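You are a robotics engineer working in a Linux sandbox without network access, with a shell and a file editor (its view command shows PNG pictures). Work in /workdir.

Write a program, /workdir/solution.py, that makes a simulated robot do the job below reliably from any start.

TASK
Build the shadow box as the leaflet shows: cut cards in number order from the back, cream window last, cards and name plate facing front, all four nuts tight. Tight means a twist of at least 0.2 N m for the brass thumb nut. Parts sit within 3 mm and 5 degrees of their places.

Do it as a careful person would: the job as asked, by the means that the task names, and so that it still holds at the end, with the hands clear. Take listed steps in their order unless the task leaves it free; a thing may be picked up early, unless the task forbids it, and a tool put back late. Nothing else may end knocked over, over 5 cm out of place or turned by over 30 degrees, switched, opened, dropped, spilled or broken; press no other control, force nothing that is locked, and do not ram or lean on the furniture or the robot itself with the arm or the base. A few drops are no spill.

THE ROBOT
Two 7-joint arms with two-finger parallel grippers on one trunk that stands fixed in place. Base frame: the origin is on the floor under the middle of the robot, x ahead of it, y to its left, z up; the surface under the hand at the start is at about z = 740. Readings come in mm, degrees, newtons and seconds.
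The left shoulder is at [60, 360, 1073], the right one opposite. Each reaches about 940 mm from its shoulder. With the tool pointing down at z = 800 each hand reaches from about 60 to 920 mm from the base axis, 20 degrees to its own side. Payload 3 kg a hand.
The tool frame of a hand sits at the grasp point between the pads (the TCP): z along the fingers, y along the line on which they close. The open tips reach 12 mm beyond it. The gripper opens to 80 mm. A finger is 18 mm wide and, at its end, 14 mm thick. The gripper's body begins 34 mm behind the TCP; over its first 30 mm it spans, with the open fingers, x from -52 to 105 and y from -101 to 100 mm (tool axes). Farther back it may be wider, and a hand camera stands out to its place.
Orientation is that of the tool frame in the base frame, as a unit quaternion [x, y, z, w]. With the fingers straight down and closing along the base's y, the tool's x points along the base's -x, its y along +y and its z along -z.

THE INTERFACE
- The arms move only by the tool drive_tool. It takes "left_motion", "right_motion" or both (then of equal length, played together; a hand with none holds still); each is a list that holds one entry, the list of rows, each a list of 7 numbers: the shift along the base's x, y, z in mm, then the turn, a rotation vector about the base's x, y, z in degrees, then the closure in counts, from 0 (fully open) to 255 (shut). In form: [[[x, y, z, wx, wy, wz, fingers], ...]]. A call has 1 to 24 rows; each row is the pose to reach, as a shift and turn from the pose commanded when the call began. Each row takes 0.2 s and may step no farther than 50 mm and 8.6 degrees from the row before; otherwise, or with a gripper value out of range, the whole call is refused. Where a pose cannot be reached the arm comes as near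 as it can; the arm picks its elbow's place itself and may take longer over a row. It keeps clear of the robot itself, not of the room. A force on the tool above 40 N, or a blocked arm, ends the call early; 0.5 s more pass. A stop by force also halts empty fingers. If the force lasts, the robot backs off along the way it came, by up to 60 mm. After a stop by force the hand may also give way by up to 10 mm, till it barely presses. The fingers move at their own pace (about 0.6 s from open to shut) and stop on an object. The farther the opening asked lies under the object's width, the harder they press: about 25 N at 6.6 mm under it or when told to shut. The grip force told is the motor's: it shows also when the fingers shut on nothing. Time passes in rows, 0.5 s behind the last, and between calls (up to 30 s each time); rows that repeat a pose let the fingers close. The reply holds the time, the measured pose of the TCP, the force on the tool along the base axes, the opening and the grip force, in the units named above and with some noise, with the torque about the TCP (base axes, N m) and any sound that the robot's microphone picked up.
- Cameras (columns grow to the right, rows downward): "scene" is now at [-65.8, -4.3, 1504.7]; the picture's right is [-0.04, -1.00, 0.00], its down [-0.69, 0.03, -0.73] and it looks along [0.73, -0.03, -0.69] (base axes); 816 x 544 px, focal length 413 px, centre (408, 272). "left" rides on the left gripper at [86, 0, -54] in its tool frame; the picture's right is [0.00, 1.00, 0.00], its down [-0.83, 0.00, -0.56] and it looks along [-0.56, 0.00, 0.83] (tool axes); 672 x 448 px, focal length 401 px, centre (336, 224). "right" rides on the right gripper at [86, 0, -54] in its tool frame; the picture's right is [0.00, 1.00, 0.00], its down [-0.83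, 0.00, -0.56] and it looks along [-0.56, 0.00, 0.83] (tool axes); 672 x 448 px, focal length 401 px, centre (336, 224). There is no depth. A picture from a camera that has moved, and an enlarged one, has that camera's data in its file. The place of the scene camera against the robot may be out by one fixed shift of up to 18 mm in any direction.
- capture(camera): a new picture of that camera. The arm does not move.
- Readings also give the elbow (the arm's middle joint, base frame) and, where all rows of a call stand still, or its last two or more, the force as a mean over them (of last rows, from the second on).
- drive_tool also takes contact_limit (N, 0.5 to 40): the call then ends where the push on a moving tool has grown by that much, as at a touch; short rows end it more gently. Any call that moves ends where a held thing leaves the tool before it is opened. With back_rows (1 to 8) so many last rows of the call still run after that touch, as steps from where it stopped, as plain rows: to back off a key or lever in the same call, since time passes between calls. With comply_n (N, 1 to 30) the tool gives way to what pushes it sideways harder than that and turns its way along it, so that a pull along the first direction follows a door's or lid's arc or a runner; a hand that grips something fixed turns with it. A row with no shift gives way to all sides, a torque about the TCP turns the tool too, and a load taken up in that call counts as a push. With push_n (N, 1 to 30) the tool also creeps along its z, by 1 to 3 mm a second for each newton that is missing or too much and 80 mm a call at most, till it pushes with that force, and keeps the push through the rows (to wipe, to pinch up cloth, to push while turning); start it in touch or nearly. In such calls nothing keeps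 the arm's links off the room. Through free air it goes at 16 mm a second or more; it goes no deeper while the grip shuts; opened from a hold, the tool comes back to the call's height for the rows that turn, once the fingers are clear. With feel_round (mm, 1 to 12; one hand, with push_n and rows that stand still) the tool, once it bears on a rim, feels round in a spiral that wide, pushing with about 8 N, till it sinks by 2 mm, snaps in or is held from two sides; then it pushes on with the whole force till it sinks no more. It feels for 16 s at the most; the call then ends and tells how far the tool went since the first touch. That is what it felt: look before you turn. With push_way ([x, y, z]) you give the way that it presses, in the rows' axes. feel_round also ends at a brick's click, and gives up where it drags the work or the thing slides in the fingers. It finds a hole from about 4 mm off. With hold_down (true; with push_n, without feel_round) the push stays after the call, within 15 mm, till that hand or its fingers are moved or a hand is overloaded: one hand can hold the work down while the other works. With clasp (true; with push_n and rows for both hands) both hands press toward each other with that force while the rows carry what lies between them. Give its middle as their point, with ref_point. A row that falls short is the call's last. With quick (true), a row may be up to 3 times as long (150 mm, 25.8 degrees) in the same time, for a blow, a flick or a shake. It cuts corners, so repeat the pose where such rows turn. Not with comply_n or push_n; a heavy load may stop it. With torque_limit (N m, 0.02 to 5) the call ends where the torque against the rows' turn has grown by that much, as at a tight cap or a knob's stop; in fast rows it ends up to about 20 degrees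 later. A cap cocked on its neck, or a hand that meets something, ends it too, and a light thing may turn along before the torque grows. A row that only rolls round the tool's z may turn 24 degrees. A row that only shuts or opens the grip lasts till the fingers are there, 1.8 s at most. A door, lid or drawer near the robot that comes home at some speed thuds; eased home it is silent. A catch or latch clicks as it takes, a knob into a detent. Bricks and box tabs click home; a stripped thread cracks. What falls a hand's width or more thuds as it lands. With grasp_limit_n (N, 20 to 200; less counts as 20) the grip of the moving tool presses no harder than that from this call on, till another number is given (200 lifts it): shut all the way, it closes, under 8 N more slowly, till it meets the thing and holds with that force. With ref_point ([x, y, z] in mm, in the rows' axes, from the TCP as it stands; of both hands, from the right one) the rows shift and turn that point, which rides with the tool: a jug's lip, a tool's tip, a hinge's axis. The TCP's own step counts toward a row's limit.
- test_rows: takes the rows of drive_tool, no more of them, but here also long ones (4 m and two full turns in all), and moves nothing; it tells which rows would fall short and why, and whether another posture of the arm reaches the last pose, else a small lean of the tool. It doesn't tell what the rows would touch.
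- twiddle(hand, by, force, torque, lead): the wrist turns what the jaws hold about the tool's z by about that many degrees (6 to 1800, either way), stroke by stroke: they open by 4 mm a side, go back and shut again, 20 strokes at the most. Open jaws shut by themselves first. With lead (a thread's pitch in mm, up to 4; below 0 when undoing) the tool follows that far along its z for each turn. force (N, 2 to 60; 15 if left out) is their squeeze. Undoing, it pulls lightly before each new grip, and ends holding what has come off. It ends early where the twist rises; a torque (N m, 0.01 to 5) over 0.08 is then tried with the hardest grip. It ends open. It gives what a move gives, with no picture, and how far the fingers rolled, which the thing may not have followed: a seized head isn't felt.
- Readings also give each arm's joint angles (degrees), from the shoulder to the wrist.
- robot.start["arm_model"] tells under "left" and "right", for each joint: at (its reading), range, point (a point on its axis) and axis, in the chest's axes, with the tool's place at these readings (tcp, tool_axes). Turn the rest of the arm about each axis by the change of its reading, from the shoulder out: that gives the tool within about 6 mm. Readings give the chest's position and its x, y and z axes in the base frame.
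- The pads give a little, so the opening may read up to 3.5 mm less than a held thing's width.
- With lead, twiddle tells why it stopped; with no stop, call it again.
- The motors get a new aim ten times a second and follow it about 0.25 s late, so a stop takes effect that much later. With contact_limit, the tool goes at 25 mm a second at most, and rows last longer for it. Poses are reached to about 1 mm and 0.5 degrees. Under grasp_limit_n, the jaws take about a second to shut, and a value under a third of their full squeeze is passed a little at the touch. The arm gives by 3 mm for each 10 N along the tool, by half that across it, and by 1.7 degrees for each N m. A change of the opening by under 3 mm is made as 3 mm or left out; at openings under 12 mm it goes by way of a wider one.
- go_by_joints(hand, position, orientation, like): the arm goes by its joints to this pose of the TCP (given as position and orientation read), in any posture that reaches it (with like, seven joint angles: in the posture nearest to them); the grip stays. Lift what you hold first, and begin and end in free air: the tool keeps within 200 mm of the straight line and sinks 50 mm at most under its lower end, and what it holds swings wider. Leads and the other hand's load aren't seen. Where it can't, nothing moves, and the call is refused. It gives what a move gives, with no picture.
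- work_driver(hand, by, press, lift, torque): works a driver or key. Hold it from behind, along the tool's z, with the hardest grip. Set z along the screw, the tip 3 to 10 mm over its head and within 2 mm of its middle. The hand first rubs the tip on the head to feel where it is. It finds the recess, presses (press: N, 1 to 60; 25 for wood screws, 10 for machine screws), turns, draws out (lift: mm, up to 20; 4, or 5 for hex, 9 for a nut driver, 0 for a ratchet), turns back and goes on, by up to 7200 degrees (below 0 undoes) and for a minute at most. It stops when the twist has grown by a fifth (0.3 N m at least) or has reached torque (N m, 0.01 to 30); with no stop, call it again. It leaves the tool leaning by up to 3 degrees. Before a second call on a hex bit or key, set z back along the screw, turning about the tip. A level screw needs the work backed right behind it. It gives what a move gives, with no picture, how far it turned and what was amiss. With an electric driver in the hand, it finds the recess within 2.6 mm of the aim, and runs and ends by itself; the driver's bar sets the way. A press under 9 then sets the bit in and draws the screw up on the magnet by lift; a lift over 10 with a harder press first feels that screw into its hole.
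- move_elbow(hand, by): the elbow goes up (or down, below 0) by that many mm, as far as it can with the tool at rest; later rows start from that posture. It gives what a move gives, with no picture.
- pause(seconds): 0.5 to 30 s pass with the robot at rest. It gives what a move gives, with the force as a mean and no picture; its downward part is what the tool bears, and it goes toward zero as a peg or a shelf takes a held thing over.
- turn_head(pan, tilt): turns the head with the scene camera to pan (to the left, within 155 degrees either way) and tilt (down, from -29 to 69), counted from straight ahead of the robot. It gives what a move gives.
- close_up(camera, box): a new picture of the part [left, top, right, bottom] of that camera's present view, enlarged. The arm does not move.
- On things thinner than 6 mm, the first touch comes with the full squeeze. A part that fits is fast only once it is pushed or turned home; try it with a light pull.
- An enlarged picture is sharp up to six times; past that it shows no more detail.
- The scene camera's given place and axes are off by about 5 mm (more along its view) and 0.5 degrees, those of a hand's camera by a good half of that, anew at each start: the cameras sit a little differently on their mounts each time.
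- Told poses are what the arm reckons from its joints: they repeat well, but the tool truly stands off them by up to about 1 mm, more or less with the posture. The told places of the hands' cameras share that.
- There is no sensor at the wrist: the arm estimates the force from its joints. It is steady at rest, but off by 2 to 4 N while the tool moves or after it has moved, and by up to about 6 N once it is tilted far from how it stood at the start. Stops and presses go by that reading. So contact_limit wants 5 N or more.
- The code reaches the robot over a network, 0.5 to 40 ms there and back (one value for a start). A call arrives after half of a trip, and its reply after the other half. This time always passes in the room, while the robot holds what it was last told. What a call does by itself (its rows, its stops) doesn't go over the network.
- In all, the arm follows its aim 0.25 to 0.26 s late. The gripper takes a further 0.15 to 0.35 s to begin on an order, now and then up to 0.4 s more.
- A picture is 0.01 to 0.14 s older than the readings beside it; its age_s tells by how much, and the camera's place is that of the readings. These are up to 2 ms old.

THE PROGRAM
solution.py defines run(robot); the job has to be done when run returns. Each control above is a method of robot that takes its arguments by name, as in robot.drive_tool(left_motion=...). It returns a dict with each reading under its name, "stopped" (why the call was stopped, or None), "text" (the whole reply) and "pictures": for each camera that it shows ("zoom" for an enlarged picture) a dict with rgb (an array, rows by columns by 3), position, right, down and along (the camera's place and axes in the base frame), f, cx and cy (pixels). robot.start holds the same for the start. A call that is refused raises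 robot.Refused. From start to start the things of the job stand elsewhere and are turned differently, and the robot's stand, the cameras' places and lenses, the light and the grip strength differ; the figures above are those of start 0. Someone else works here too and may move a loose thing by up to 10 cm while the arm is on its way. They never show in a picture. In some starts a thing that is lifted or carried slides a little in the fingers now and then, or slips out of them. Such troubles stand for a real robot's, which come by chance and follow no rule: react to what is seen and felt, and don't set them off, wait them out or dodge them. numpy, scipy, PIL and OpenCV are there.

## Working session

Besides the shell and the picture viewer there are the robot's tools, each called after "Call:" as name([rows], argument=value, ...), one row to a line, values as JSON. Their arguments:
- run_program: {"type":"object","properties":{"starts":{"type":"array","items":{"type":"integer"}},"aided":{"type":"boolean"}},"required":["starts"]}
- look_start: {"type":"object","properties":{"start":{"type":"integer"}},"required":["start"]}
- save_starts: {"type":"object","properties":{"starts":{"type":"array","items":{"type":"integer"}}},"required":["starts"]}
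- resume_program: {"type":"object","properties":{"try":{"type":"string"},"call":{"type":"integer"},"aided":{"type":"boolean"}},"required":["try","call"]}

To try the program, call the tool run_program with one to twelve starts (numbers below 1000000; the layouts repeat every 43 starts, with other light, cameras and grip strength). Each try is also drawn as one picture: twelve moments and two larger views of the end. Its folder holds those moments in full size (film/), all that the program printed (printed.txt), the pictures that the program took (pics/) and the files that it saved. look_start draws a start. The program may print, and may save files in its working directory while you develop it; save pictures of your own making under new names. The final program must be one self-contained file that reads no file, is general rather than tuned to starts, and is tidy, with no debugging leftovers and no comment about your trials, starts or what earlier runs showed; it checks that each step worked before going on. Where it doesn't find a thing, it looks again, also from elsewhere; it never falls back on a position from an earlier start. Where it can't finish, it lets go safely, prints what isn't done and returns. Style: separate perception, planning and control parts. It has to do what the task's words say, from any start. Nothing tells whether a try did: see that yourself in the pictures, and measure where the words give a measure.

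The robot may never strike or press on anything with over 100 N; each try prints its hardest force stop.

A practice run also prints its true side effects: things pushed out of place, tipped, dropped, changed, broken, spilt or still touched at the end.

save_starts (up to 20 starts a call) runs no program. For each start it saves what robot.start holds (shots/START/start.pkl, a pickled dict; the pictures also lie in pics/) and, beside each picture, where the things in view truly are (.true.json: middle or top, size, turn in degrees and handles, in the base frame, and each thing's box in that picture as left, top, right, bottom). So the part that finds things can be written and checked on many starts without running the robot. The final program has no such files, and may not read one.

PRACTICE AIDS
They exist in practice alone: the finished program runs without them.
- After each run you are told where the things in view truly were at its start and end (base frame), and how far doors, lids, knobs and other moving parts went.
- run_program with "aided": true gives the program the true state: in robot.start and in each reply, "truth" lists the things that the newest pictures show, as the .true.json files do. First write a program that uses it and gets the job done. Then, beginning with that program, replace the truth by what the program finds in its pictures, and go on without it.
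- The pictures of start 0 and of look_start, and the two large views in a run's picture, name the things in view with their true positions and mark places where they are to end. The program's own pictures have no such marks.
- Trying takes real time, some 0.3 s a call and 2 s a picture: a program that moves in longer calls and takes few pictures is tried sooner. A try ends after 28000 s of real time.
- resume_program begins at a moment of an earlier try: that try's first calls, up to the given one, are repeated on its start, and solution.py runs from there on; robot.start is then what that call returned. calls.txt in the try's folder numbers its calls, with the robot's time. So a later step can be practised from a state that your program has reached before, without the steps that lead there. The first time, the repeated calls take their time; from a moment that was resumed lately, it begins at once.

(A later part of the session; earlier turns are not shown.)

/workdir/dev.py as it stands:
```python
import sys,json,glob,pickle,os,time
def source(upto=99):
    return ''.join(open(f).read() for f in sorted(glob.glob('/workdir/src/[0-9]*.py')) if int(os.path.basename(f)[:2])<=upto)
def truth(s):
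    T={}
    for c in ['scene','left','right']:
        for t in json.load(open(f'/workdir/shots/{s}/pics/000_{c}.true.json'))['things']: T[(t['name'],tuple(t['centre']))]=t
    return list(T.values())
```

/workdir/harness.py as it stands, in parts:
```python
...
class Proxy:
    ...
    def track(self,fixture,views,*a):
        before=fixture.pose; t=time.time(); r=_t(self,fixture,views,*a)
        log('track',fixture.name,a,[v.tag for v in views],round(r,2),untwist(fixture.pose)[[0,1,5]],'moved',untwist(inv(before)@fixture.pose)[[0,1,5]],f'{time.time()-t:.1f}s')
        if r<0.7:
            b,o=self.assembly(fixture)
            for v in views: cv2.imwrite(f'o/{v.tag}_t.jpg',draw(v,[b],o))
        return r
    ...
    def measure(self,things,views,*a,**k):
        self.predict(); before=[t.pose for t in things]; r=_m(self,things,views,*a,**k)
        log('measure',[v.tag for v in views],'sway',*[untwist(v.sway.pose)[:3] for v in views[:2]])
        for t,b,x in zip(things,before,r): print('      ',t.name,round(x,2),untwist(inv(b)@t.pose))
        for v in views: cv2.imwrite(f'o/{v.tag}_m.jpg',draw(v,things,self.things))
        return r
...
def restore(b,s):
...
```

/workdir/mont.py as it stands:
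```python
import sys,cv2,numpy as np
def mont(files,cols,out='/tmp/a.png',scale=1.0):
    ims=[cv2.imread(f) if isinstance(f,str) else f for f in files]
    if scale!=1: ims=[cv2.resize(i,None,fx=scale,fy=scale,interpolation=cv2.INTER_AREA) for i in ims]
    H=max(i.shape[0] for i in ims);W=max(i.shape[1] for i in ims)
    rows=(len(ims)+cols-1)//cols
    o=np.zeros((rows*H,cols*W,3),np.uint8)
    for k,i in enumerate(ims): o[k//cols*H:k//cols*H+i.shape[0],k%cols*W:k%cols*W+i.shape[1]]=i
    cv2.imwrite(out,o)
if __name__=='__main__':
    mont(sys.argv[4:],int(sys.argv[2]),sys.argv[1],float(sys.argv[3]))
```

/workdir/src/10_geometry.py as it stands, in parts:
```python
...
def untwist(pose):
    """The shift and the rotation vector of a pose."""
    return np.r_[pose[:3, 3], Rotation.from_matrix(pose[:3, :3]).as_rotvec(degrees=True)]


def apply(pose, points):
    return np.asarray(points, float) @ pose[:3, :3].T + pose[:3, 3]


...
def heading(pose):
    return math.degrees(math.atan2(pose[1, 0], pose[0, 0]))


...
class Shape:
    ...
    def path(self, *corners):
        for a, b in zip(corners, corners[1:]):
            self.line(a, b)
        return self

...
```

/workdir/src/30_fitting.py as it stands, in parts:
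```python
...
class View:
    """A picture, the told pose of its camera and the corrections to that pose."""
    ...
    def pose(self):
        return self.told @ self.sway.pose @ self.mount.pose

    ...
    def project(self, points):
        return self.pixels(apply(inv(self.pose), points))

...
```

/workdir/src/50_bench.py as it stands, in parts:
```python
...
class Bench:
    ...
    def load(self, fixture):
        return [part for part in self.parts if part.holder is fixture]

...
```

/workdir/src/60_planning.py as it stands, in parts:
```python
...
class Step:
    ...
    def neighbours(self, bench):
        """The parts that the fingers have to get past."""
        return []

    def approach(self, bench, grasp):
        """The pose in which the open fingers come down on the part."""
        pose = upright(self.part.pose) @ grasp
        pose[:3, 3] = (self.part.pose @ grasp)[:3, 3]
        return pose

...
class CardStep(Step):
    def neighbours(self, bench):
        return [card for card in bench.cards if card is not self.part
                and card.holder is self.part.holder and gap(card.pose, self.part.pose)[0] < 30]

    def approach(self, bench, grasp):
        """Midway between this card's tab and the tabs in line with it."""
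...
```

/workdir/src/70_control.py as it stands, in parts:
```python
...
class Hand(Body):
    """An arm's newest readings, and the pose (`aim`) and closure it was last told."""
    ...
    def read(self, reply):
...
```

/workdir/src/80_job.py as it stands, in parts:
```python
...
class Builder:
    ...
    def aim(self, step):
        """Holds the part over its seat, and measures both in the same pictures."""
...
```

Call:
resume_program(try="010_start26", call=96)

```text
start 26: the program ran to its end; ended at 248 s after 80 calls; force stops 0; side effects: none; picture: runs/012_start26/film.png
truly, at the start (base frame, mm): shadow box base middle [664.0, -204.0, 814.0], turned -171.0 degrees; grooved side middle [665.0, -28.0, 808.0], turned 90.0 degrees; grooved side middle [665.0, -569.0, 814.0], turned -90.0 degrees; blue cut card middle [737.0, 87.0, 807.0], turned -90.0 degrees; yellow cut card middle [572.0, 87.0, 807.0], turned -90.0 degrees; purple cut card middle [667.0, 87.0, 807.0], turned -90.0 degrees; teal cut card middle [785.0, 87.0, 807.0], turned -90.0 degrees; beige cut card middle [620.0, 87.0, 807.0], turned -90.0 degrees; brown cut card middle [714.0, 87.0, 807.0], turned -90.0 degrees; red cut card middle [549.0, 87.0, 807.0], turned -90.0 degrees; white cut card middle [643.0, 87.0, 807.0], turned -90.0 degrees; pink cut card middle [761.0, 87.0, 807.0], turned -90.0 degrees; green cut card middle [596.0, 87.0, 808.0], turned -90.0 degrees; cream window card middle [690.0, 87.0, 808.0], turned -90.0 degrees; clear top plate middle [713.0, -438.0, 784.0], turned -90.0 degrees; brass name plate middle [560.0, -438.0, 769.0], turned -90.0 degrees
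truly, at the end (base frame, mm): shadow box base middle [506.0, -190.0, 814.0], turned -90.0 degrees; grooved side middle [514.0, -106.0, 818.0], turned 90.0 degrees; grooved side middle [514.0, -274.0, 818.0], turned -90.0 degrees; blue cut card middle [569.0, -191.0, 817.0], turned -90.0 degrees; yellow cut card middle [558.0, -191.0, 817.0], turned -90.0 degrees; purple cut card middle [548.0, -190.0, 817.0], turned -90.0 degrees; beige cut card middle [620.0, 87.0, 807.0], turned -90.0 degrees; brown cut card middle [714.0, 87.0, 807.0], turned -90.0 degrees; red cut card middle [549.0, 87.0, 807.0], turned -90.0 degrees; white cut card middle [640.0, 87.0, 807.0], turned -90.0 degrees; pink cut card middle [761.0, 87.0, 807.0], turned -90.0 degrees; green cut card middle [596.0, 87.0, 808.0], turned -90.0 degrees; cream window card middle [691.0, 87.0, 807.0], turned -90.0 degrees; clear top plate middle [713.0, -438.0, 784.0], turned -90.0 degrees; brass name plate middle [560.0, -438.0, 769.0], turned -90.0 degrees; brass thumb nut middle [601.0, -349.0, 764.0], turned -35.0 degrees
.06  0.11]
       yellow card 2 0.83 [-0.4  -0.27  0.18 -0.13  0.    0.15]
       base 0.94 [0.01 0.1  0.   0.   0.   0.01]
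       left side 0.98 [ 0.04  0.09  0.1  -0.01 -0.04  0.01]
       right side 0.96 [ 0.01  0.27  0.03  0.18 -0.07 -0.03]
[148 t=210] miss [[-0.08, 0.16, 0.45], [-0.66, 0.15, 0.28]] [-0.4 -1.8  1.8]
[149 t=212] entry 0.08308597822531283 [-0.5 -1.6  2.4]
[150 t=216] seat 0.5830859782253128 [-1.3  0.1  4. ]
[155 t=220] measure ['0154_scene', '0155_left'] sway [-0.31 -0.23  0.66] [-0.79  0.    0.33]
       yellow card 2 0.74 [-0.93 -0.29  1.26  0.02 -0.26 -0.06]
       base 0.97 [-0.37 -0.12  0.    0.    0.   -0.04]
       left side 0.97 [ 0.63 -0.19 -0.17  0.03  0.05  0.1 ]
       right side 0.97 [-0.58 -0.42 -0.36 -0.18 -0.04 -0.2 ]
[155 t=220] check 0.7365591397849462 (np.float64(1.3893999648586255), np.float64(0.2645433280795326))
[155 t=220] MARK s3
[157 t=223] track rack () ['0157_left'] 0.69 [667.11  87.1   -0.24] moved [-0.04  0.65 -0.  ] 0.1s
[157 t=223] measure ['0157_left'] sway [ 0.31 -0.18  0.27]
       purple card 3 0.86 [-0.02  0.32  0.03 -0.04  0.63 -0.12]
       white card 8 0.71 [-0.4   0.9  -0.1  -0.02  0.97 -0.04]
       cream window 0.69 [ 0.1  -1.22  0.38  0.03  0.09  0.01]
[159 t=226] STOPPED drive_tool stopped in row 5 (left hand): the force on the tool changed by as much as was asked; the commanded pose now lies on the row's line, as far along as the tool got
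[168 t=236] track base () ['0167_scene', '0168_left'] 0.88 [ 513.57 -189.22   -0.07] moved [0.01 0.1  0.03] 0.1s
[168 t=236] measure ['0167_scene', '0168_left'] sway [-0.32 -0.24  0.27] [-0.56 -0.02  0.34]
       purple card 3 0.85 [-0.37  1.4   0.28  0.35  0.62  0.31]
       base 0.93 [0.37 0.07 0.   0.   0.   0.07]
       left side 0.98 [ 0.22  0.11  0.24 -0.02 -0.03  0.02]
       right side 0.98 [-0.27  0.38  0.26  0.19  0.02 -0.  ]
[169 t=237] miss [[1.59, 0.34, -0.36], [1.22, 0.33, -0.55]] [1.6 0.5 0.7]
[170 t=240] entry 0.7664291479334224 [ 0.3 -0.4  1.8]
[171 t=244] seat 1.1664291479335134 [ 0.3 -1.5  1. ]
[176 t=248] measure ['0175_scene', '0176_left'] sway [-0.3  -0.26  0.32] [-0.23  0.11  0.3 ]
       purple card 3 0.83 [-0.15  0.11  1.2  -0.19 -0.21 -0.07]
       base 0.95 [ 0.1  -0.11  0.    0.    0.   -0.01]
       left side 0.99 [-0.39 -0.11  0.14 -0.03  0.03  0.02]
       right side 0.98 [-0.05 -0.04 -0.31 -0.14 -0.03 -0.07]
[176 t=248] check 0.8291457286432161 (np.float64(1.245286900403101), np.float64(0.2928857732950291))
[176 t=248] MARK s4
```

```bash
cd /workdir && cat runs/012_start26/printed.txt | head -90; ls runs/012_start26/o
```

```text
[0.   0.   0.15] [0.  0.  0.1] [-0.   -0.11  0.52]
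[-0.   0.   0.3] [ 0.  -0.1  0.1] [-0.   -0.11  0.4 ]
[0.   0.   0.45] [ 0.  -0.1  0.1] [-0.   -0.11  0.4 ]
[-0.   0.   0.6] [ 0.  -0.1  0.1] [-0.   -0.11  0.4 ]
[-0.    0.    0.75] [0.  0.  0.1] [-0.   -0.11  0.97]
[-0.   0.   0.9] [ 0.  -0.1  0.1] [-0.   -0.11  0.97]
[-0.    0.    1.05] [0.  0.  0.1] [-0.   -0.11  0.97]
[0.  0.  1.2] [0.  0.  0.1] [-0.   -0.11  1.55]
[0.   0.   1.35] [0. 0. 0.] [-0.   -0.11  1.43]
[ 0.15 -0.    1.35] [0.  0.  0.1] [-0.   -0.11  1.43]
[ 0.3  -0.    1.35] [0. 0. 0.] [-0.   -0.11  1.43]
[ 0.45 -0.01  1.35] [-0.1  0.   0.1] [ 0.57 -0.23  1.55]
[ 0.6  -0.01  1.35] [-0.1 -0.1  0. ] [ 0.46 -0.23  1.43]
[ 0.75 -0.01  1.35] [-0.1 -0.1  0. ] [ 0.46 -0.23  1.43]
[ 0.9  -0.01  1.35] [ 0.  -0.1  0.1] [ 0.46 -0.23  1.43]
[ 1.05 -0.01  1.35] [ 0.2 -0.3  0.1] [1.14 0.23 1.55]
[ 1.2  -0.01  1.35] [ 0.  -0.2  0. ] [1.14 0.23 1.55]
[ 1.35 -0.02  1.35] [ 0.  -0.3  0.1] [1.14 0.23 1.55]
[117 t=170] track rack () ['0117_left'] 0.58 [667.4   87.33  -0.12] moved [ 0.23 -0.58 -0.08] 0.1s
[117 t=170] measure ['0117_left'] sway [0.5  0.31 0.15]
       blue card 1 0.53 [-0.3   0.93 -0.1  -0.1  -0.08 -0.21]
       brown card 6 0.83 [ 0.11  0.71  0.07 -0.01  0.41 -0.05]
       pink card 9 0.62 [-0.31 -0.29 -0.03  0.06 -0.01  0.16]
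[127 t=182] track base () ['0126_scene', '0127_left'] 0.9 [ 514.4  -190.54   -0.09] moved [ 0.34 -0.35 -0.06] 0.1s
[127 t=182] measure ['0126_scene', '0127_left'] sway [-0.31 -0.52  0.51] [-0.49  0.19  0.59]
       blue card 1 0.85 [ 0.36 -1.57  0.53 -0.23  0.12 -0.03]
       base 0.92 [-0.29  0.73  0.    0.    0.    0.  ]
       left side 0.96 [-0.27  0.03 -0.09 -0.06 -0.01  0.1 ]
       right side 0.96 [ 0.46 -0.66 -0.11 -0.03  0.1   0.09]
[128 t=184] miss [[-0.5, -0.7, -0.16], [-1.07, -0.67, 0.48]] [ 0.1 -1.1  1.1]
[129 t=186] entry 0.014392572643032508 [-0.6  2.6  0.7]
[130 t=190] seat 0.11439257264294156 [ 0.4 -0.1  2.9]
[135 t=194] measure ['0134_scene', '0135_left'] sway [-0.28 -0.2   0.61] [-0.08  0.14  0.23]
       blue card 1 0.66 [-1.44 -0.06  0.8  -0.07  0.72 -0.  ]
       base 0.92 [ 0.1   0.19  0.    0.    0.   -0.02]
       left side 0.97 [ 0.23  0.21 -0.1   0.05  0.01 -0.  ]
       right side 0.98 [ 0.02  0.03  0.25  0.01 -0.03 -0.2 ]
[135 t=194] check 0.6589861751152074 (np.float64(1.7485319524874898), np.float64(0.7269285416333972))
[135 t=194] MARK s2
[137 t=197] track rack () ['0137_left'] 0.6 [667.15  86.46  -0.24] moved [-0.25 -0.88 -0.12] 0.1s
[137 t=197] measure ['0137_left'] sway [0.69 0.19 0.09]
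       yellow card 2 0.68 [ 0.17  0.16  0.08 -0.01  0.34 -0.56]
       red card 7 0.65 [-0.37  0.14 -0.02  0.06  0.98  0.04]
       green card 10 0.7 [-0.48  0.54 -0.12 -0.16  0.47  0.02]
[147 t=209] track base () ['0146_scene', '0147_left'] 0.85 [ 513.92 -189.31   -0.07] moved [-0.29  0.31  0.04] 0.1s
[147 t=209] measure ['0146_scene', '0147_left'] sway [-0.25 -0.13  0.43] [-0.38  0.06  0.11]
       yellow card 2 0.83 [-0.4  -0.27  0.18 -0.13  0.    0.15]
       base 0.94 [0.01 0.1  0.   0.   0.   0.01]
       left side 0.98 [ 0.04  0.09  0.1  -0.01 -0.04  0.01]
       right side 0.96 [ 0.01  0.27  0.03  0.18 -0.07 -0.03]
[148 t=210] miss [[-0.08, 0.16, 0.45], [-0.66, 0.15, 0.28]] [-0.4 -1.8  1.8]
[149 t=212] entry 0.08308597822531283 [-0.5 -1.6  2.4]
[150 t=216] seat 0.5830859782253128 [-1.3  0.1  4. ]
[155 t=220] measure ['0154_scene', '0155_left'] sway [-0.31 -0.23  0.66] [-0.79  0.    0.33]
       yellow card 2 0.74 [-0.93 -0.29  1.26  0.02 -0.26 -0.06]
       base 0.97 [-0.37 -0.12  0.    0.    0.   -0.04]
       left side 0.97 [ 0.63 -0.19 -0.17  0.03  0.05  0.1 ]
       right side 0.97 [-0.58 -0.42 -0.36 -0.18 -0.04 -0.2 ]
[155 t=220] check 0.7365591397849462 (np.float64(1.3893999648586255), np.float64(0.2645433280795326))
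[155 t=220] MARK s3
[157 t=223] track rack () ['0157_left'] 0.69 [667.11  87.1   -0.24] moved [-0.04  0.65 -0.  ] 0.1s
[157 t=223] measure ['0157_left'] sway [ 0.31 -0.18  0.27]
       purple card 3 0.86 [-0.02  0.32  0.03 -0.04  0.63 -0.12]
       white card 8 0.71 [-0.4   0.9  -0.1  -0.02  0.97 -0.04]
       cream window 0.69 [ 0.1  -1.22  0.38  0.03  0.09  0.01]
[159 t=226] STOPPED drive_tool stopped in row 5 (left hand): the force on the tool changed by as much as was asked; the commanded pose now lies on the row's line, as far along as the tool got
[168 t=236] track base () ['0167_scene', '0168_left'] 0.88 [ 513.57 -189.22   -0.07] moved [0.01 0.1  0.03] 0.1s
[168 t=236] measure ['0167_scene', '0168_left'] sway [-0.32 -0.24  0.27] [-0.56 -0.02  0.34]
       purple card 3 0.85 [-0.37  1.4   0.28  0.35  0.62  0.31]
       base 0.93 [0.37 0.07 0.   0.   0.   0.07]
       left side 0.98 [ 0.22  0.11  0.24 -0.02 -0.03  0.02]
       right side 0.98 [-0.27  0.38  0.26  0.19  0.02 -0.  ]
[169 t=237] miss [[1.59, 0.34, -0.36], [1.22, 0.33, -0.55]] [1.6 0.5 0.7]
[170 t=240] entry 0.7664291479334224 [ 0.3 -0.4  1.8]
[171 t=244] seat 1.1664291479335134 [ 0.3 -1.5  1. ]
[176 t=248] measure ['0175_scene', '0176_left'] sway [-0.3  -0.26  0.32] [-0.23  0.11  0.3 ]
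       purple card 3 0.83 [-0.15  0.11  1.2  -0.19 -0.21 -0.07]
       base 0.95 [ 0.1  -0.11  0.    0.    0.   -0.01]
       left side 0.99 [-0.39 -0.11  0.14 -0.03  0.03  0.02]
       right side 0.98 [-0.05 -0.04 -0.31 -0.14 -0.03 -0.07]
[176 t=248] check 0.8291457286432161 (np.float64(1.245286900403101), np.float64(0.2928857732950291))
[176 t=248] MARK s4
0117_left_m.jpg
0117_left_t.jpg
0126_scene_m.jpg
0127_left_m.jpg
0134_scene_m.jpg
0135_left_m.jpg
0137_left_m.jpg
0137_left_t.jpg
0146_scene_m.jpg
0147_left_m.jpg
0154_scene_m.jpg
0155_left_m.jpg
0157_left_m.jpg
0157_left_t.jpg
0167_scene_m.jpg
0168_left_m.jpg
0175_scene_m.jpg
0176_left_m.jpg
```

```bash
cd /workdir/runs/012_start26/o && python3 ../../../mont.py /tmp/a.png 2 1 0157_left_m.jpg 0117_left_m.jpg 0167_scene_m.jpg 0168_left_m.jpg 0175_scene_m.jpg 0176_left_m.jpg
```

```text
(no output)
```

View /tmp/a.png

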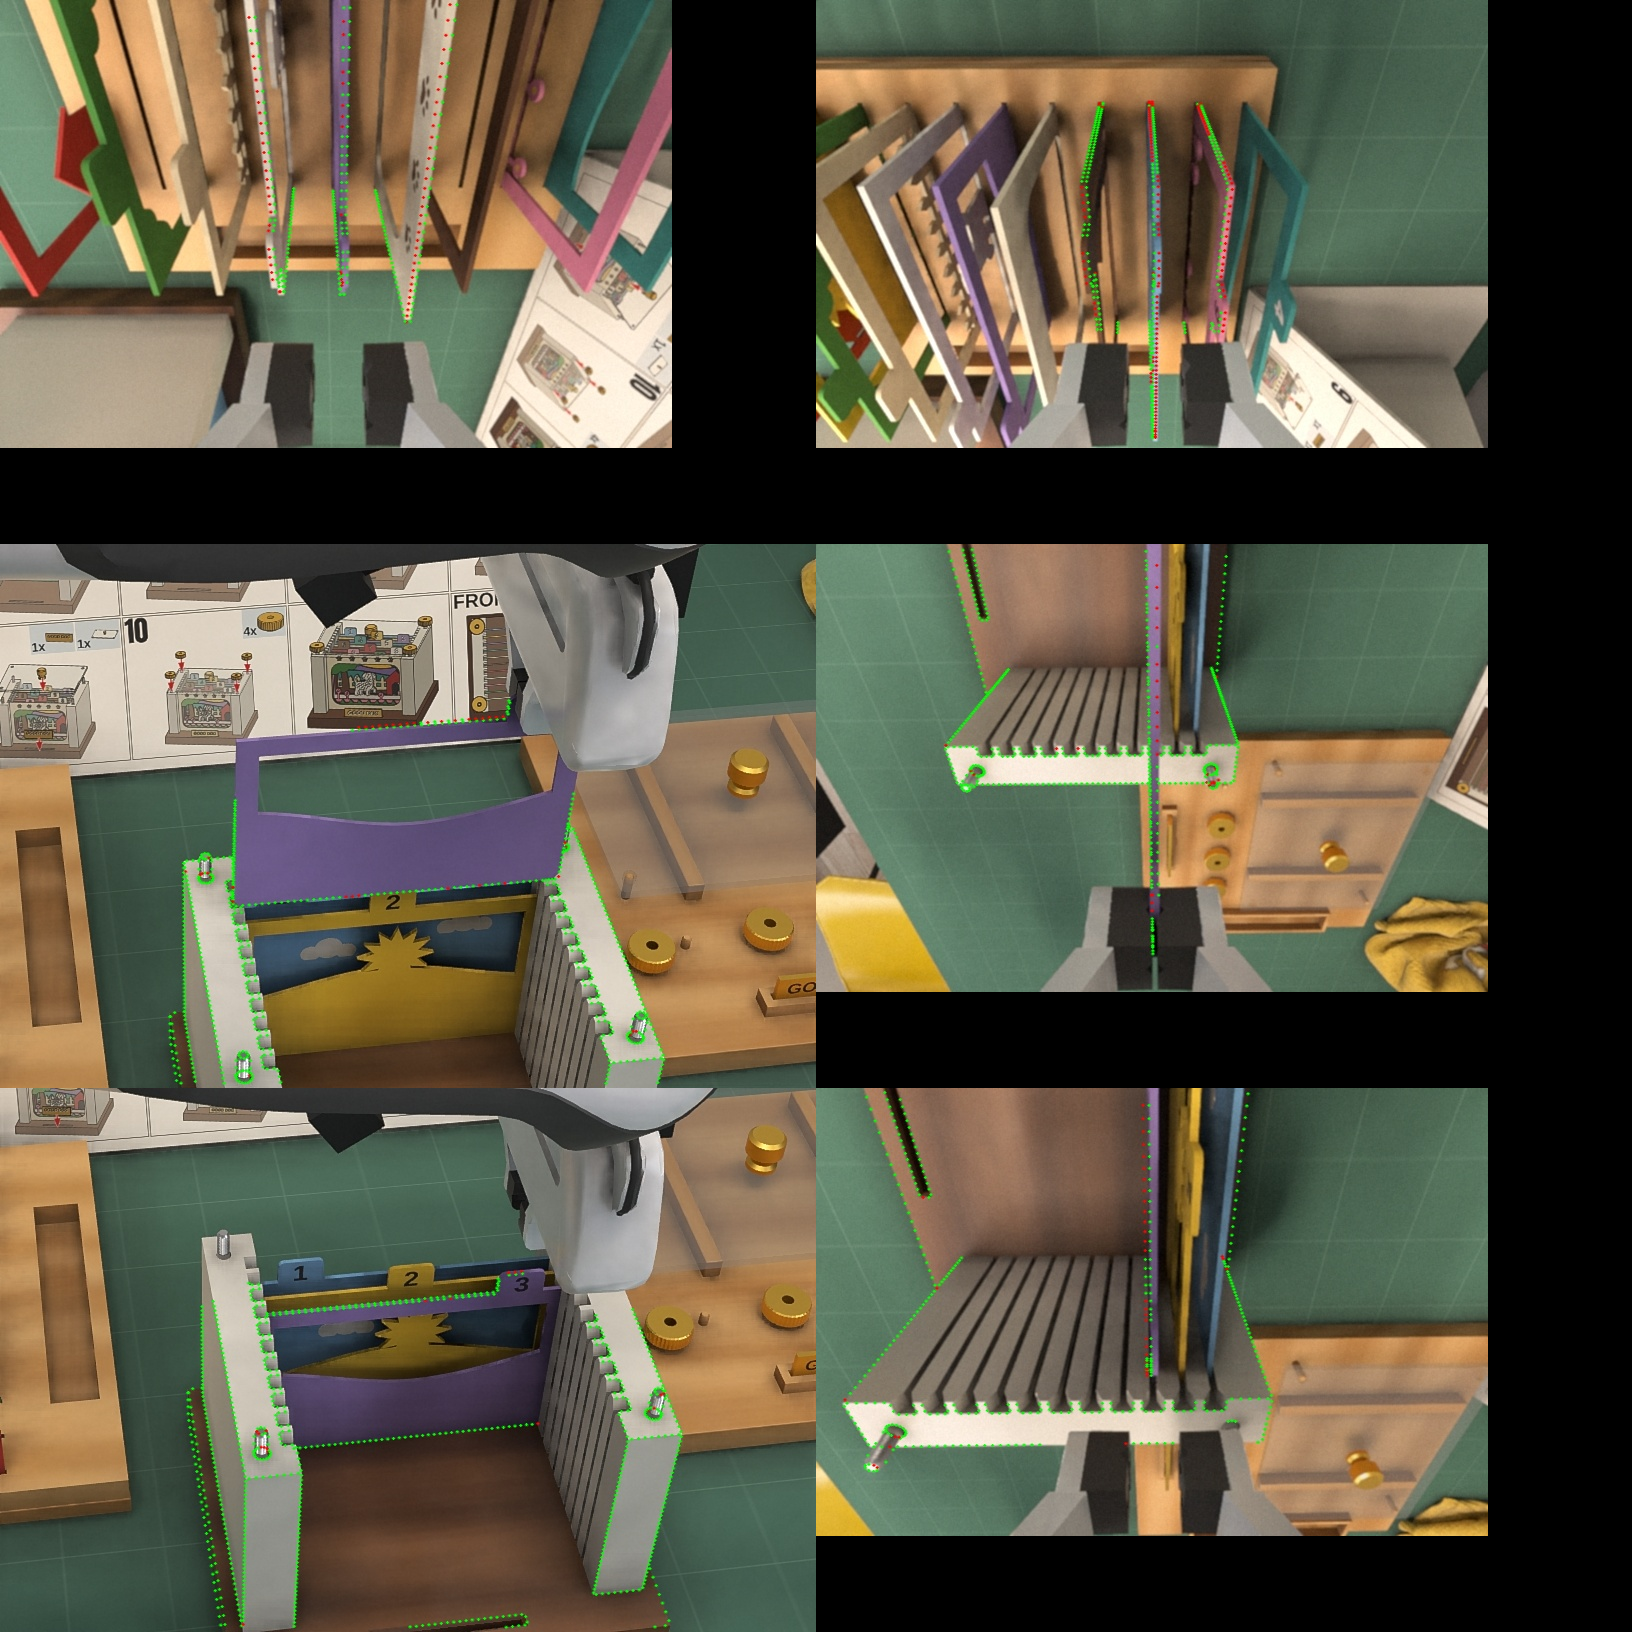

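```bash
cd /workdir && cat > off.py <<'EOF'
"""offline helpers: load a saved view with its state"""
import pickle,cv2,numpy as np
from dev import source
exec(source()); exec(open('/workdir/harness.py').read())
class Fake:
    Refused=Exception
    start=pickle.load(open('/workdir/shots/26/start.pkl','rb'))
def builder(): return Builder(Fake())
def loadview(b,path,setstate=True):
    d=pickle.load(open(path,'rb'))
    if setstate: restore(b,d['state'])
    pic=dict(d['picture']); pic['rgb']=cv2.imdecode(pic['rgb'],1)
    v=View(pic,b.cameras.mounts[d['camera']],(0.4,0.4,0.4,0.04,0.04,0.04),d['blocks']); v.tag=path.split('/')[-1][:-4]
    return v
EOF
python3 - <<'EOF'
from off import *
b=builder(); v=loadview(b,'runs/012_start26/v/0157_left.pkl')
st=b.steps[4]; B=b.bench
print(B.track(B.rack,[v])); print(B.measure([st.part]+st.neighbours(B),[v]))
g=st.grasps[0][1]
ap=st.approach(B,g); print(ap[:3,3],(st.part.pose@g)[:3,3])
for c in [st.part]+st.neighbours(B): print(c.name,apply(c.pose,(0,-52,110.6)),untwist(c.pose))
print(b.arms.left.pose[:3,3],b.arms.left.aim[:3,3],b.arms.left.opening)
im=cv2.resize(v.image.astype(np.uint8)[:,:,::-1].copy(),None,fx=2,fy=2,interpolation=cv2.INTER_CUBIC)
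h=b.arms.left; w=h.opening/2
for y in (-w-14,-w,w,w+14):
    for z in range(-6,13,2):
        p=v.project(apply(h.pose,(9,y,z))); cv2.circle(im,tuple(((p+.5)*2).astype(int)),2,(0,255,0),-1)
cv2.imwrite('/tmp/a.png',im)
EOF
sed -n 55,70p runs/012_start26/calls.txt; grep -n "159\|160" runs/012_start26/calls.txt
```

```text
0.6871008939974457
[np.float64(0.8645833333333334), np.float64(0.711340206185567), np.float64(0.6868686868686869)]
[669.85  35.19 864.67] [670.17  35.19 864.67]
purple card 3 [670.1   35.19 862.77] [666.59  87.09 752.18  -0.06   2.03  -0.46]
white card 8 [646.9   36.2  862.38] [643.05  88.56 752.01   0.18   2.1   -0.21]
cream window [692.84  33.91 863.54] [689.97  86.04 753.03   0.06   1.53  -0.09]
[665.9  34.2 909.5] [666.12  34.17 909.58] 12.1
55 98.3 s drive_tool
56 100.0 s drive_tool
57 101.6 s drive_tool
58 102.4 s drive_tool
59 104.1 s drive_tool
60 105.6 s drive_tool
61 107.6 s drive_tool
62 107.6 s close_up
63 107.6 s capture
64 108.7 s drive_tool
65 109.7 s drive_tool
66 110.6 s drive_tool
67 111.5 s drive_tool
68 112.5 s drive_tool
69 113.4 s drive_tool
70 118.9 s drive_tool
105:105 159.2 s drive_tool
106:106 160.0 s drive_tool
107:107 160.7 s drive_tool
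159:159 226.0 s drive_tool
160:160 227.0 s drive_tool
```

View /tmp/a.png

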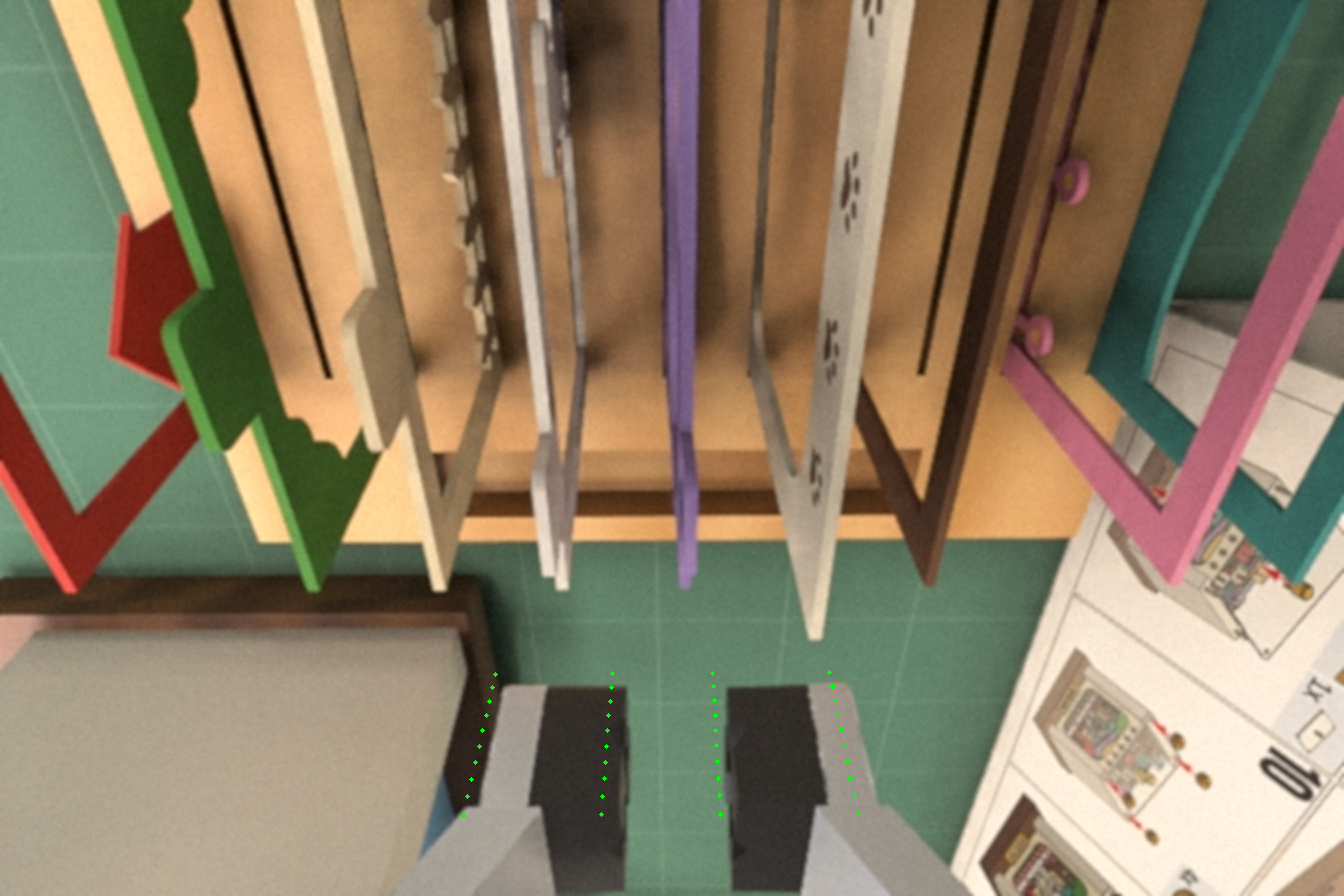

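```bash
cd /workdir && python3 - <<'EOF'
import cv2,numpy as np,json,pickle
ims=[]
for s,c in ((0,'left'),(3,'right'),(26,'left'),(7,'right')):
    im=cv2.imread(f'shots/{s}/pics/000_{c}.png'); print(im.shape,json.load(open(f'shots/{s}/pics/000_{c}.json')))
    ims.append(cv2.resize(im[300:],None,fx=2,fy=2,interpolation=cv2.INTER_CUBIC))
cv2.imwrite('/tmp/a.png',np.vstack(ims))
for s in range(0,40,4):
    st=pickle.load(open(f'shots/{s}/start.pkl','rb'))
    for c in('left','right'):
        p=st['pictures'][c]
        from scipy.spatial.transform import Rotation as R
        Rm=R.from_quat(st[c+'_orientation']).as_matrix()
        print(s,c,p['f'],p['cx'],p['cy'],((np.array(p['position'])-st[c+'_position'])@Rm).round(2),(np.array(p['along'])@Rm).round(4),(np.array(p['right'])@Rm).round(4),st[c+'_gripper_width'])
EOF
```

```text
(448, 672, 3) {'position': [411.9, 341.6, 1132.6], 'right': [0.0026, 1.0, 0.0005], 'down': [0.8267, -0.0025, 0.5626], 'along': [0.5626, -0.0011, -0.8268], 'f': 401.4, 'cx': 336.0, 'cy': 224.0, 'age_s': 0.039}
(448, 672, 3) {'position': [497.0, -168.7, 1114.6], 'right': [-0.0021, 1.0, -0.002], 'down': [0.8278, 0.0029, 0.5611], 'along': [0.5611, -0.0005, -0.8278], 'f': 401.4, 'cx': 336.0, 'cy': 224.0, 'age_s': 0.044}
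(448, 672, 3) {'position': [576.1, 128.9, 1143.3], 'right': [-0.0004, 1.0, -0.0011], 'down': [0.8269, 0.0009, 0.5624], 'along': [0.5624, -0.0006, -0.8269], 'f': 401.4, 'cx': 336.0, 'cy': 224.0, 'age_s': 0.041}
(448, 672, 3) {'position': [347.5, -308.8, 1095.2], 'right': [-0.0043, 1.0, -0.0004], 'down': [0.8259, 0.0038, 0.5637], 'along': [0.5637, 0.0021, -0.826], 'f': 401.4, 'cx': 336.0, 'cy': 224.0, 'age_s': 0.038}
0 left 401.4 336.0 224.0 [ 87.     1.03 -53.8 ] [-0.5626  0.      0.8268] [-6.e-04  1.e+00 -5.e-04] 80.0
0 right 401.4 336.0 224.0 [ 86.    0.  -55.2] [-5.624e-01  8.000e-04  8.269e-01] [-4.0e-04  1.0e+00 -1.3e-03] 80.0
4 left 401.4 336.0 224.0 [ 86.11   1.31 -53.63] [-5.630e-01 -7.000e-04  8.266e-01] [7.0e-04 1.0e+00 1.4e-03] 79.9
4 right 401.4 336.0 224.0 [ 86.2  -0.3 -55.6] [-0.5617  0.      0.8274] [0.0016 1.     0.001 ] 79.9
8 left 401.4 336.0 224.0 [ 85.71   0.64 -53.63] [-0.5617  0.002   0.8274] [ 4.0e-04  1.0e+00 -2.1e-03] 80.0
8 right 401.4 336.0 224.0 [ 85.9  -0.1 -54.7] [-0.5616  0.0029  0.8274] [ 0.0013  1.     -0.0025] 80.0
12 left 401.4 336.0 224.0 [ 85.4    1.06 -53.33] [-5.629e-01  3.000e-04  8.266e-01] [-0.0015  1.     -0.0013] 80.2
12 right 401.4 336.0 224.0 [ 86.2  -0.1 -55. ] [-5.625e-01  3.000e-04  8.269e-01] [ 4.e-04  1.e+00 -2.e-04] 80.2
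16 left 401.4 336.0 224.0 [ 85.1  -0.7 -53.7] [-0.5629  0.0017  0.8265] [ 6.0e-04  1.0e+00 -1.7e-03] 80.0
16 right 401.4 336.0 224.0 [ 86.6  -0.4 -55.3] [-0.5633  0.0019  0.8263] [ 0.0013  1.     -0.0014] 80.0
20 left 401.4 336.0 224.0 [ 87.41  -0.45 -53.43] [-0.5628 -0.0013  0.8266] [-9.e-04  1.e+00  1.e-03] 80.0
20 right 401.4 336.0 224.0 [ 86.1   0.2 -55.4] [-0.5625 -0.0013  0.8268] [0.     1.     0.0016] 80.0
24 left 401.4 336.0 224.0 [ 85.89   0.3  -53.77] [-0.5609  0.0018  0.8279] [ 0.0012  1.     -0.0014] 79.9
24 right 401.4 336.0 224.0 [ 86.1   -0.27 -54.7 ] [-0.5617  0.0011  0.8273] [ 5.e-04  1.e+00 -1.e-03] 79.9
28 left 401.4 336.0 224.0 [ 85.2   0.2 -53.6] [-0.5623  0.0015  0.8269] [ 1.3e-03  1.0e+00 -9.0e-04] 80.1
28 right 401.4 336.0 224.0 [ 86.3   -0.13 -54.9 ] [-5.622e-01  6.000e-04  8.270e-01] [-4.e-04  1.e+00 -1.e-03] 80.1
32 left 401.4 336.0 224.0 [ 86.2   1.1 -53.5] [-5.636e-01 -2.000e-04  8.261e-01] [-9.e-04  1.e+00 -3.e-04] 80.0
32 right 401.4 336.0 224.0 [ 85.9  -0.2 -55.2] [-5.625e-01 -3.000e-04  8.268e-01] [-1.3e-03  1.0e+00 -6.0e-04] 80.0
36 left 401.4 336.0 224.0 [ 86.79  -0.5  -53.87] [-0.563  -0.0011  0.8264] [-1.e-03  1.e+00  6.e-04] 80.2
36 right 401.4 336.0 224.0 [ 86.4   0.2 -55.1] [-5.634e-01 -1.000e-04  8.261e-01] [-4.e-04  1.e+00 -2.e-04] 80.2
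```

View /tmp/a.png

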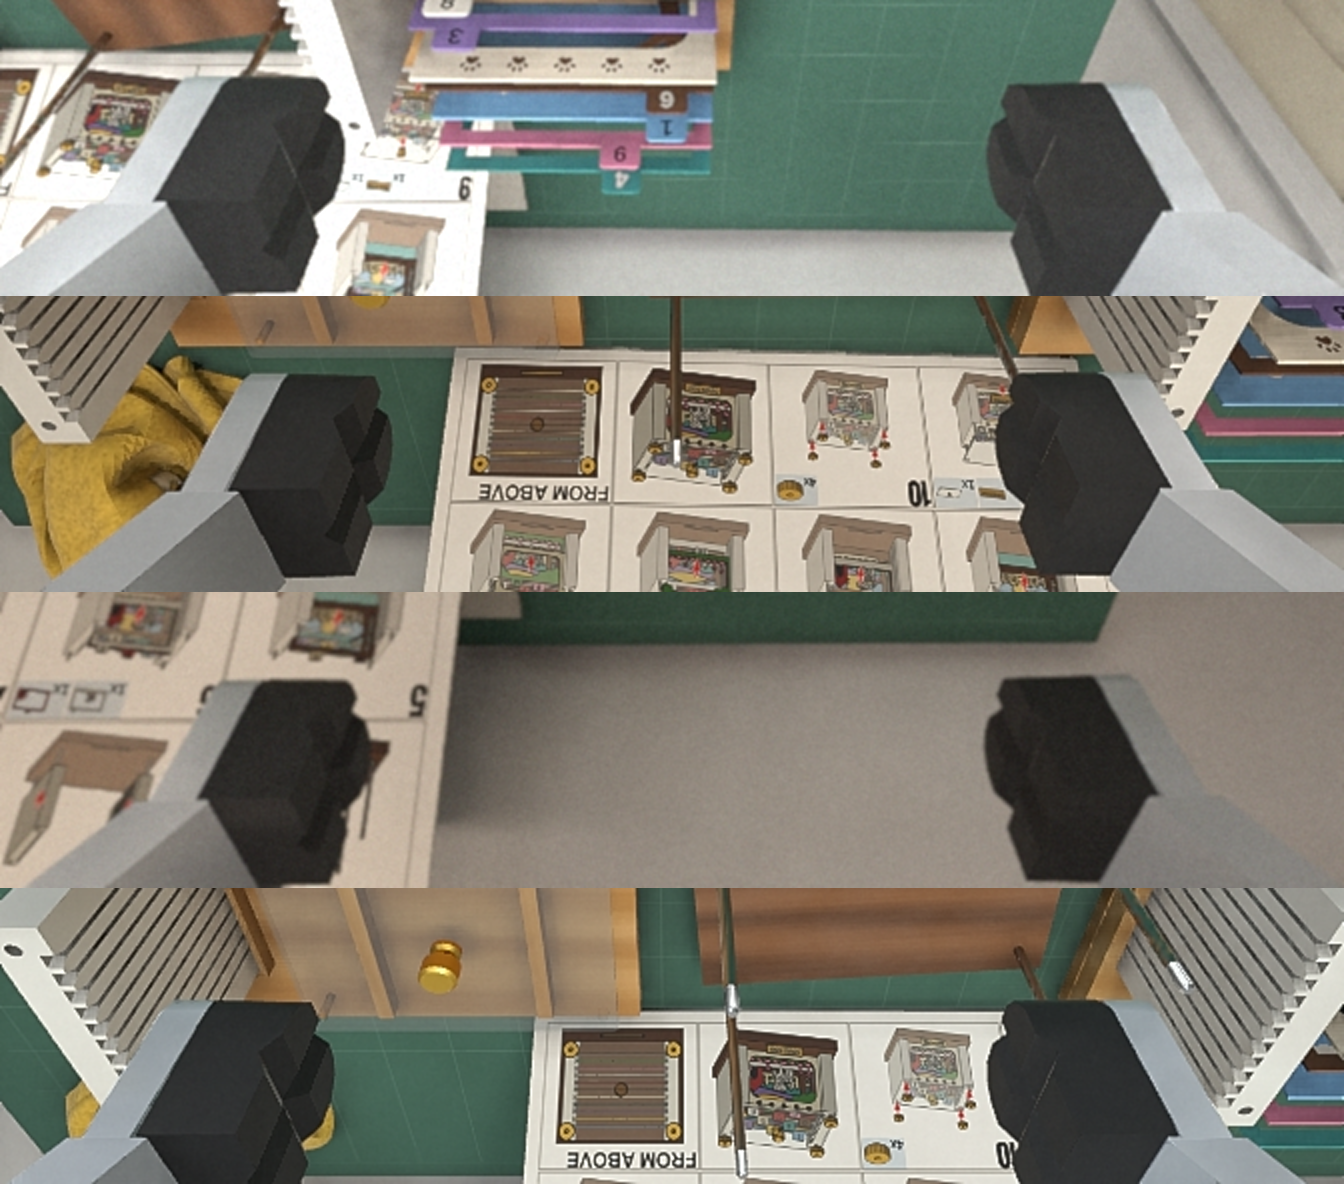

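```bash
cd /workdir && python3 - <<'EOF'
from off import *
import glob
b=builder()
for f in sorted(glob.glob('runs/01[02]_start26/v/*left.pkl'))+sorted(glob.glob('runs/01[02]_start26/v/*right.pkl')):
    v=loadview(b,f); h=getattr(b.arms,v.tag.split('_')[1])
    rel=inv(h.pose)@v.told
    print(v.tag,rel[:3,3],untwist(rel)[3:],h.pose[:3,3],round(heading(h.pose)))
st=Fake.start
for c in ('left','right'):
    h=Hand(c,st); v=View(st['pictures'][c],None,None,[]); print(c,untwist(inv(h.pose)@v.told))
print(st.keys())
EOF
```

```text
0010_left [ 85.36  -0.73 -53.6 ] [-26.78 -26.94  87.02] [585.4 -47.5 999.5] -110
0012_left [ 85.19   0.52 -53.67] [-26.91 -26.8   86.98] [546.6   9.6 999.8] 180
0014_left [ 86.93   1.13 -53.62] [-26.87 -26.85  87.15] [ 595.7   68.3 1000.4] 100
0016_left [ 87.25  -0.1  -53.66] [-26.81 -26.8   87.02] [ 662.6   30.1 1000.4] 20
0029_left [ 86.78   0.56 -54.05] [-26.9 -26.7  87. ] [ 569.7 -164.3  948.2] 99
0041_left [ 87.24   0.59 -53.92] [-26.89 -26.78  87.02] [486.1 -97.8 948.7] 61
0054_left [ 85.5    0.55 -53.8 ] [-26.77 -26.9   87.05] [665.8 -27.9 900.9] -180
0063_left [ 85.23   0.44 -53.49] [-26.92 -26.87  87.  ] [ 514.  -105.9 1003.2] 180
0117_left [ 86.93   1.07 -53.53] [-26.88 -26.81  87.11] [737.6 140.2 909.4] 90
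0127_left [ 86.98   0.73 -53.67] [-26.87 -26.73  86.97] [ 568.8 -137.9  996.6] 90
0135_left [ 86.73   0.83 -53.43] [-26.91 -26.78  87.01] [ 567.  -138.1  919.2] 90
0137_left [ 86.87   0.77 -53.67] [-26.92 -26.74  86.99] [572.4  87.5 909.4] 90
0147_left [ 86.71   1.11 -53.3 ] [-26.85 -26.83  87.06] [ 558.5 -190.2  996.8] 90
0155_left [ 87.3    0.95 -53.7 ] [-26.82 -26.8   87.01] [ 558.7 -189.4  919.2] 90
0157_left [ 86.9    0.95 -53.7 ] [-26.79 -26.83  87.04] [665.9  34.2 909.5] 90
0168_left [ 86.91   0.71 -53.8 ] [-26.91 -26.68  87.07] [ 545.4 -241.3  997.1] 90
0176_left [ 86.97   0.88 -53.36] [-26.91 -26.84  87.08] [ 546.1 -242.2  920.3] 90
0019_right [ 86.1    0.23 -55.46] [-26.84 -26.83  87.07] [ 594.  -308.3 1000.1] 110
0021_right [ 86.29   0.19 -55.17] [-26.71 -26.85  86.93] [ 554.4 -365.  1000.1] 180
0023_right [ 86.17   0.2  -55.37] [-26.71 -26.83  87.07] [ 603.7 -424.7 1000.2] -100
0025_right [ 86.32   0.36 -55.3 ] [-26.76 -26.64  87.05] [ 670.8 -385.3  999.9] -20
0030_right [ 86.29  -0.09 -55.08] [-26.78 -26.78  87.08] [ 589.3 -286.4  949.1] -81
0042_right [ 85.96   0.   -55.39] [-26.71 -26.76  87.  ] [ 382.2 -285.1  949.1] -119
0077_right [ 86.2   -0.37 -55.1 ] [-26.82 -26.84  87.04] [ 665.8 -568.9  906.9] -180
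0086_right [ 86.11  -0.16 -55.33] [-26.82 -26.84  87.04] [ 513.7 -272.9 1002.7] 180
left [ 85.61   1.   -53.63 -26.85 -26.93  87.01]
right [ 86.     0.2  -55.4  -26.8  -26.81  87.07]
dict_keys(['stopped', 'text', 'time', 'left_position', 'left_orientation', 'left_ft_force', 'left_moment', 'left_gripper_width', 'left_gripper_force', 'left_joint angles', 'left_elbow', 'right_position', 'right_orientation', 'right_ft_force', 'right_moment', 'right_gripper_width', 'right_gripper_force', 'right_joint angles', 'right_elbow', 'chest position', 'chest axes', 'head pan, tilt', 'pictures', 'arm_model'])
```

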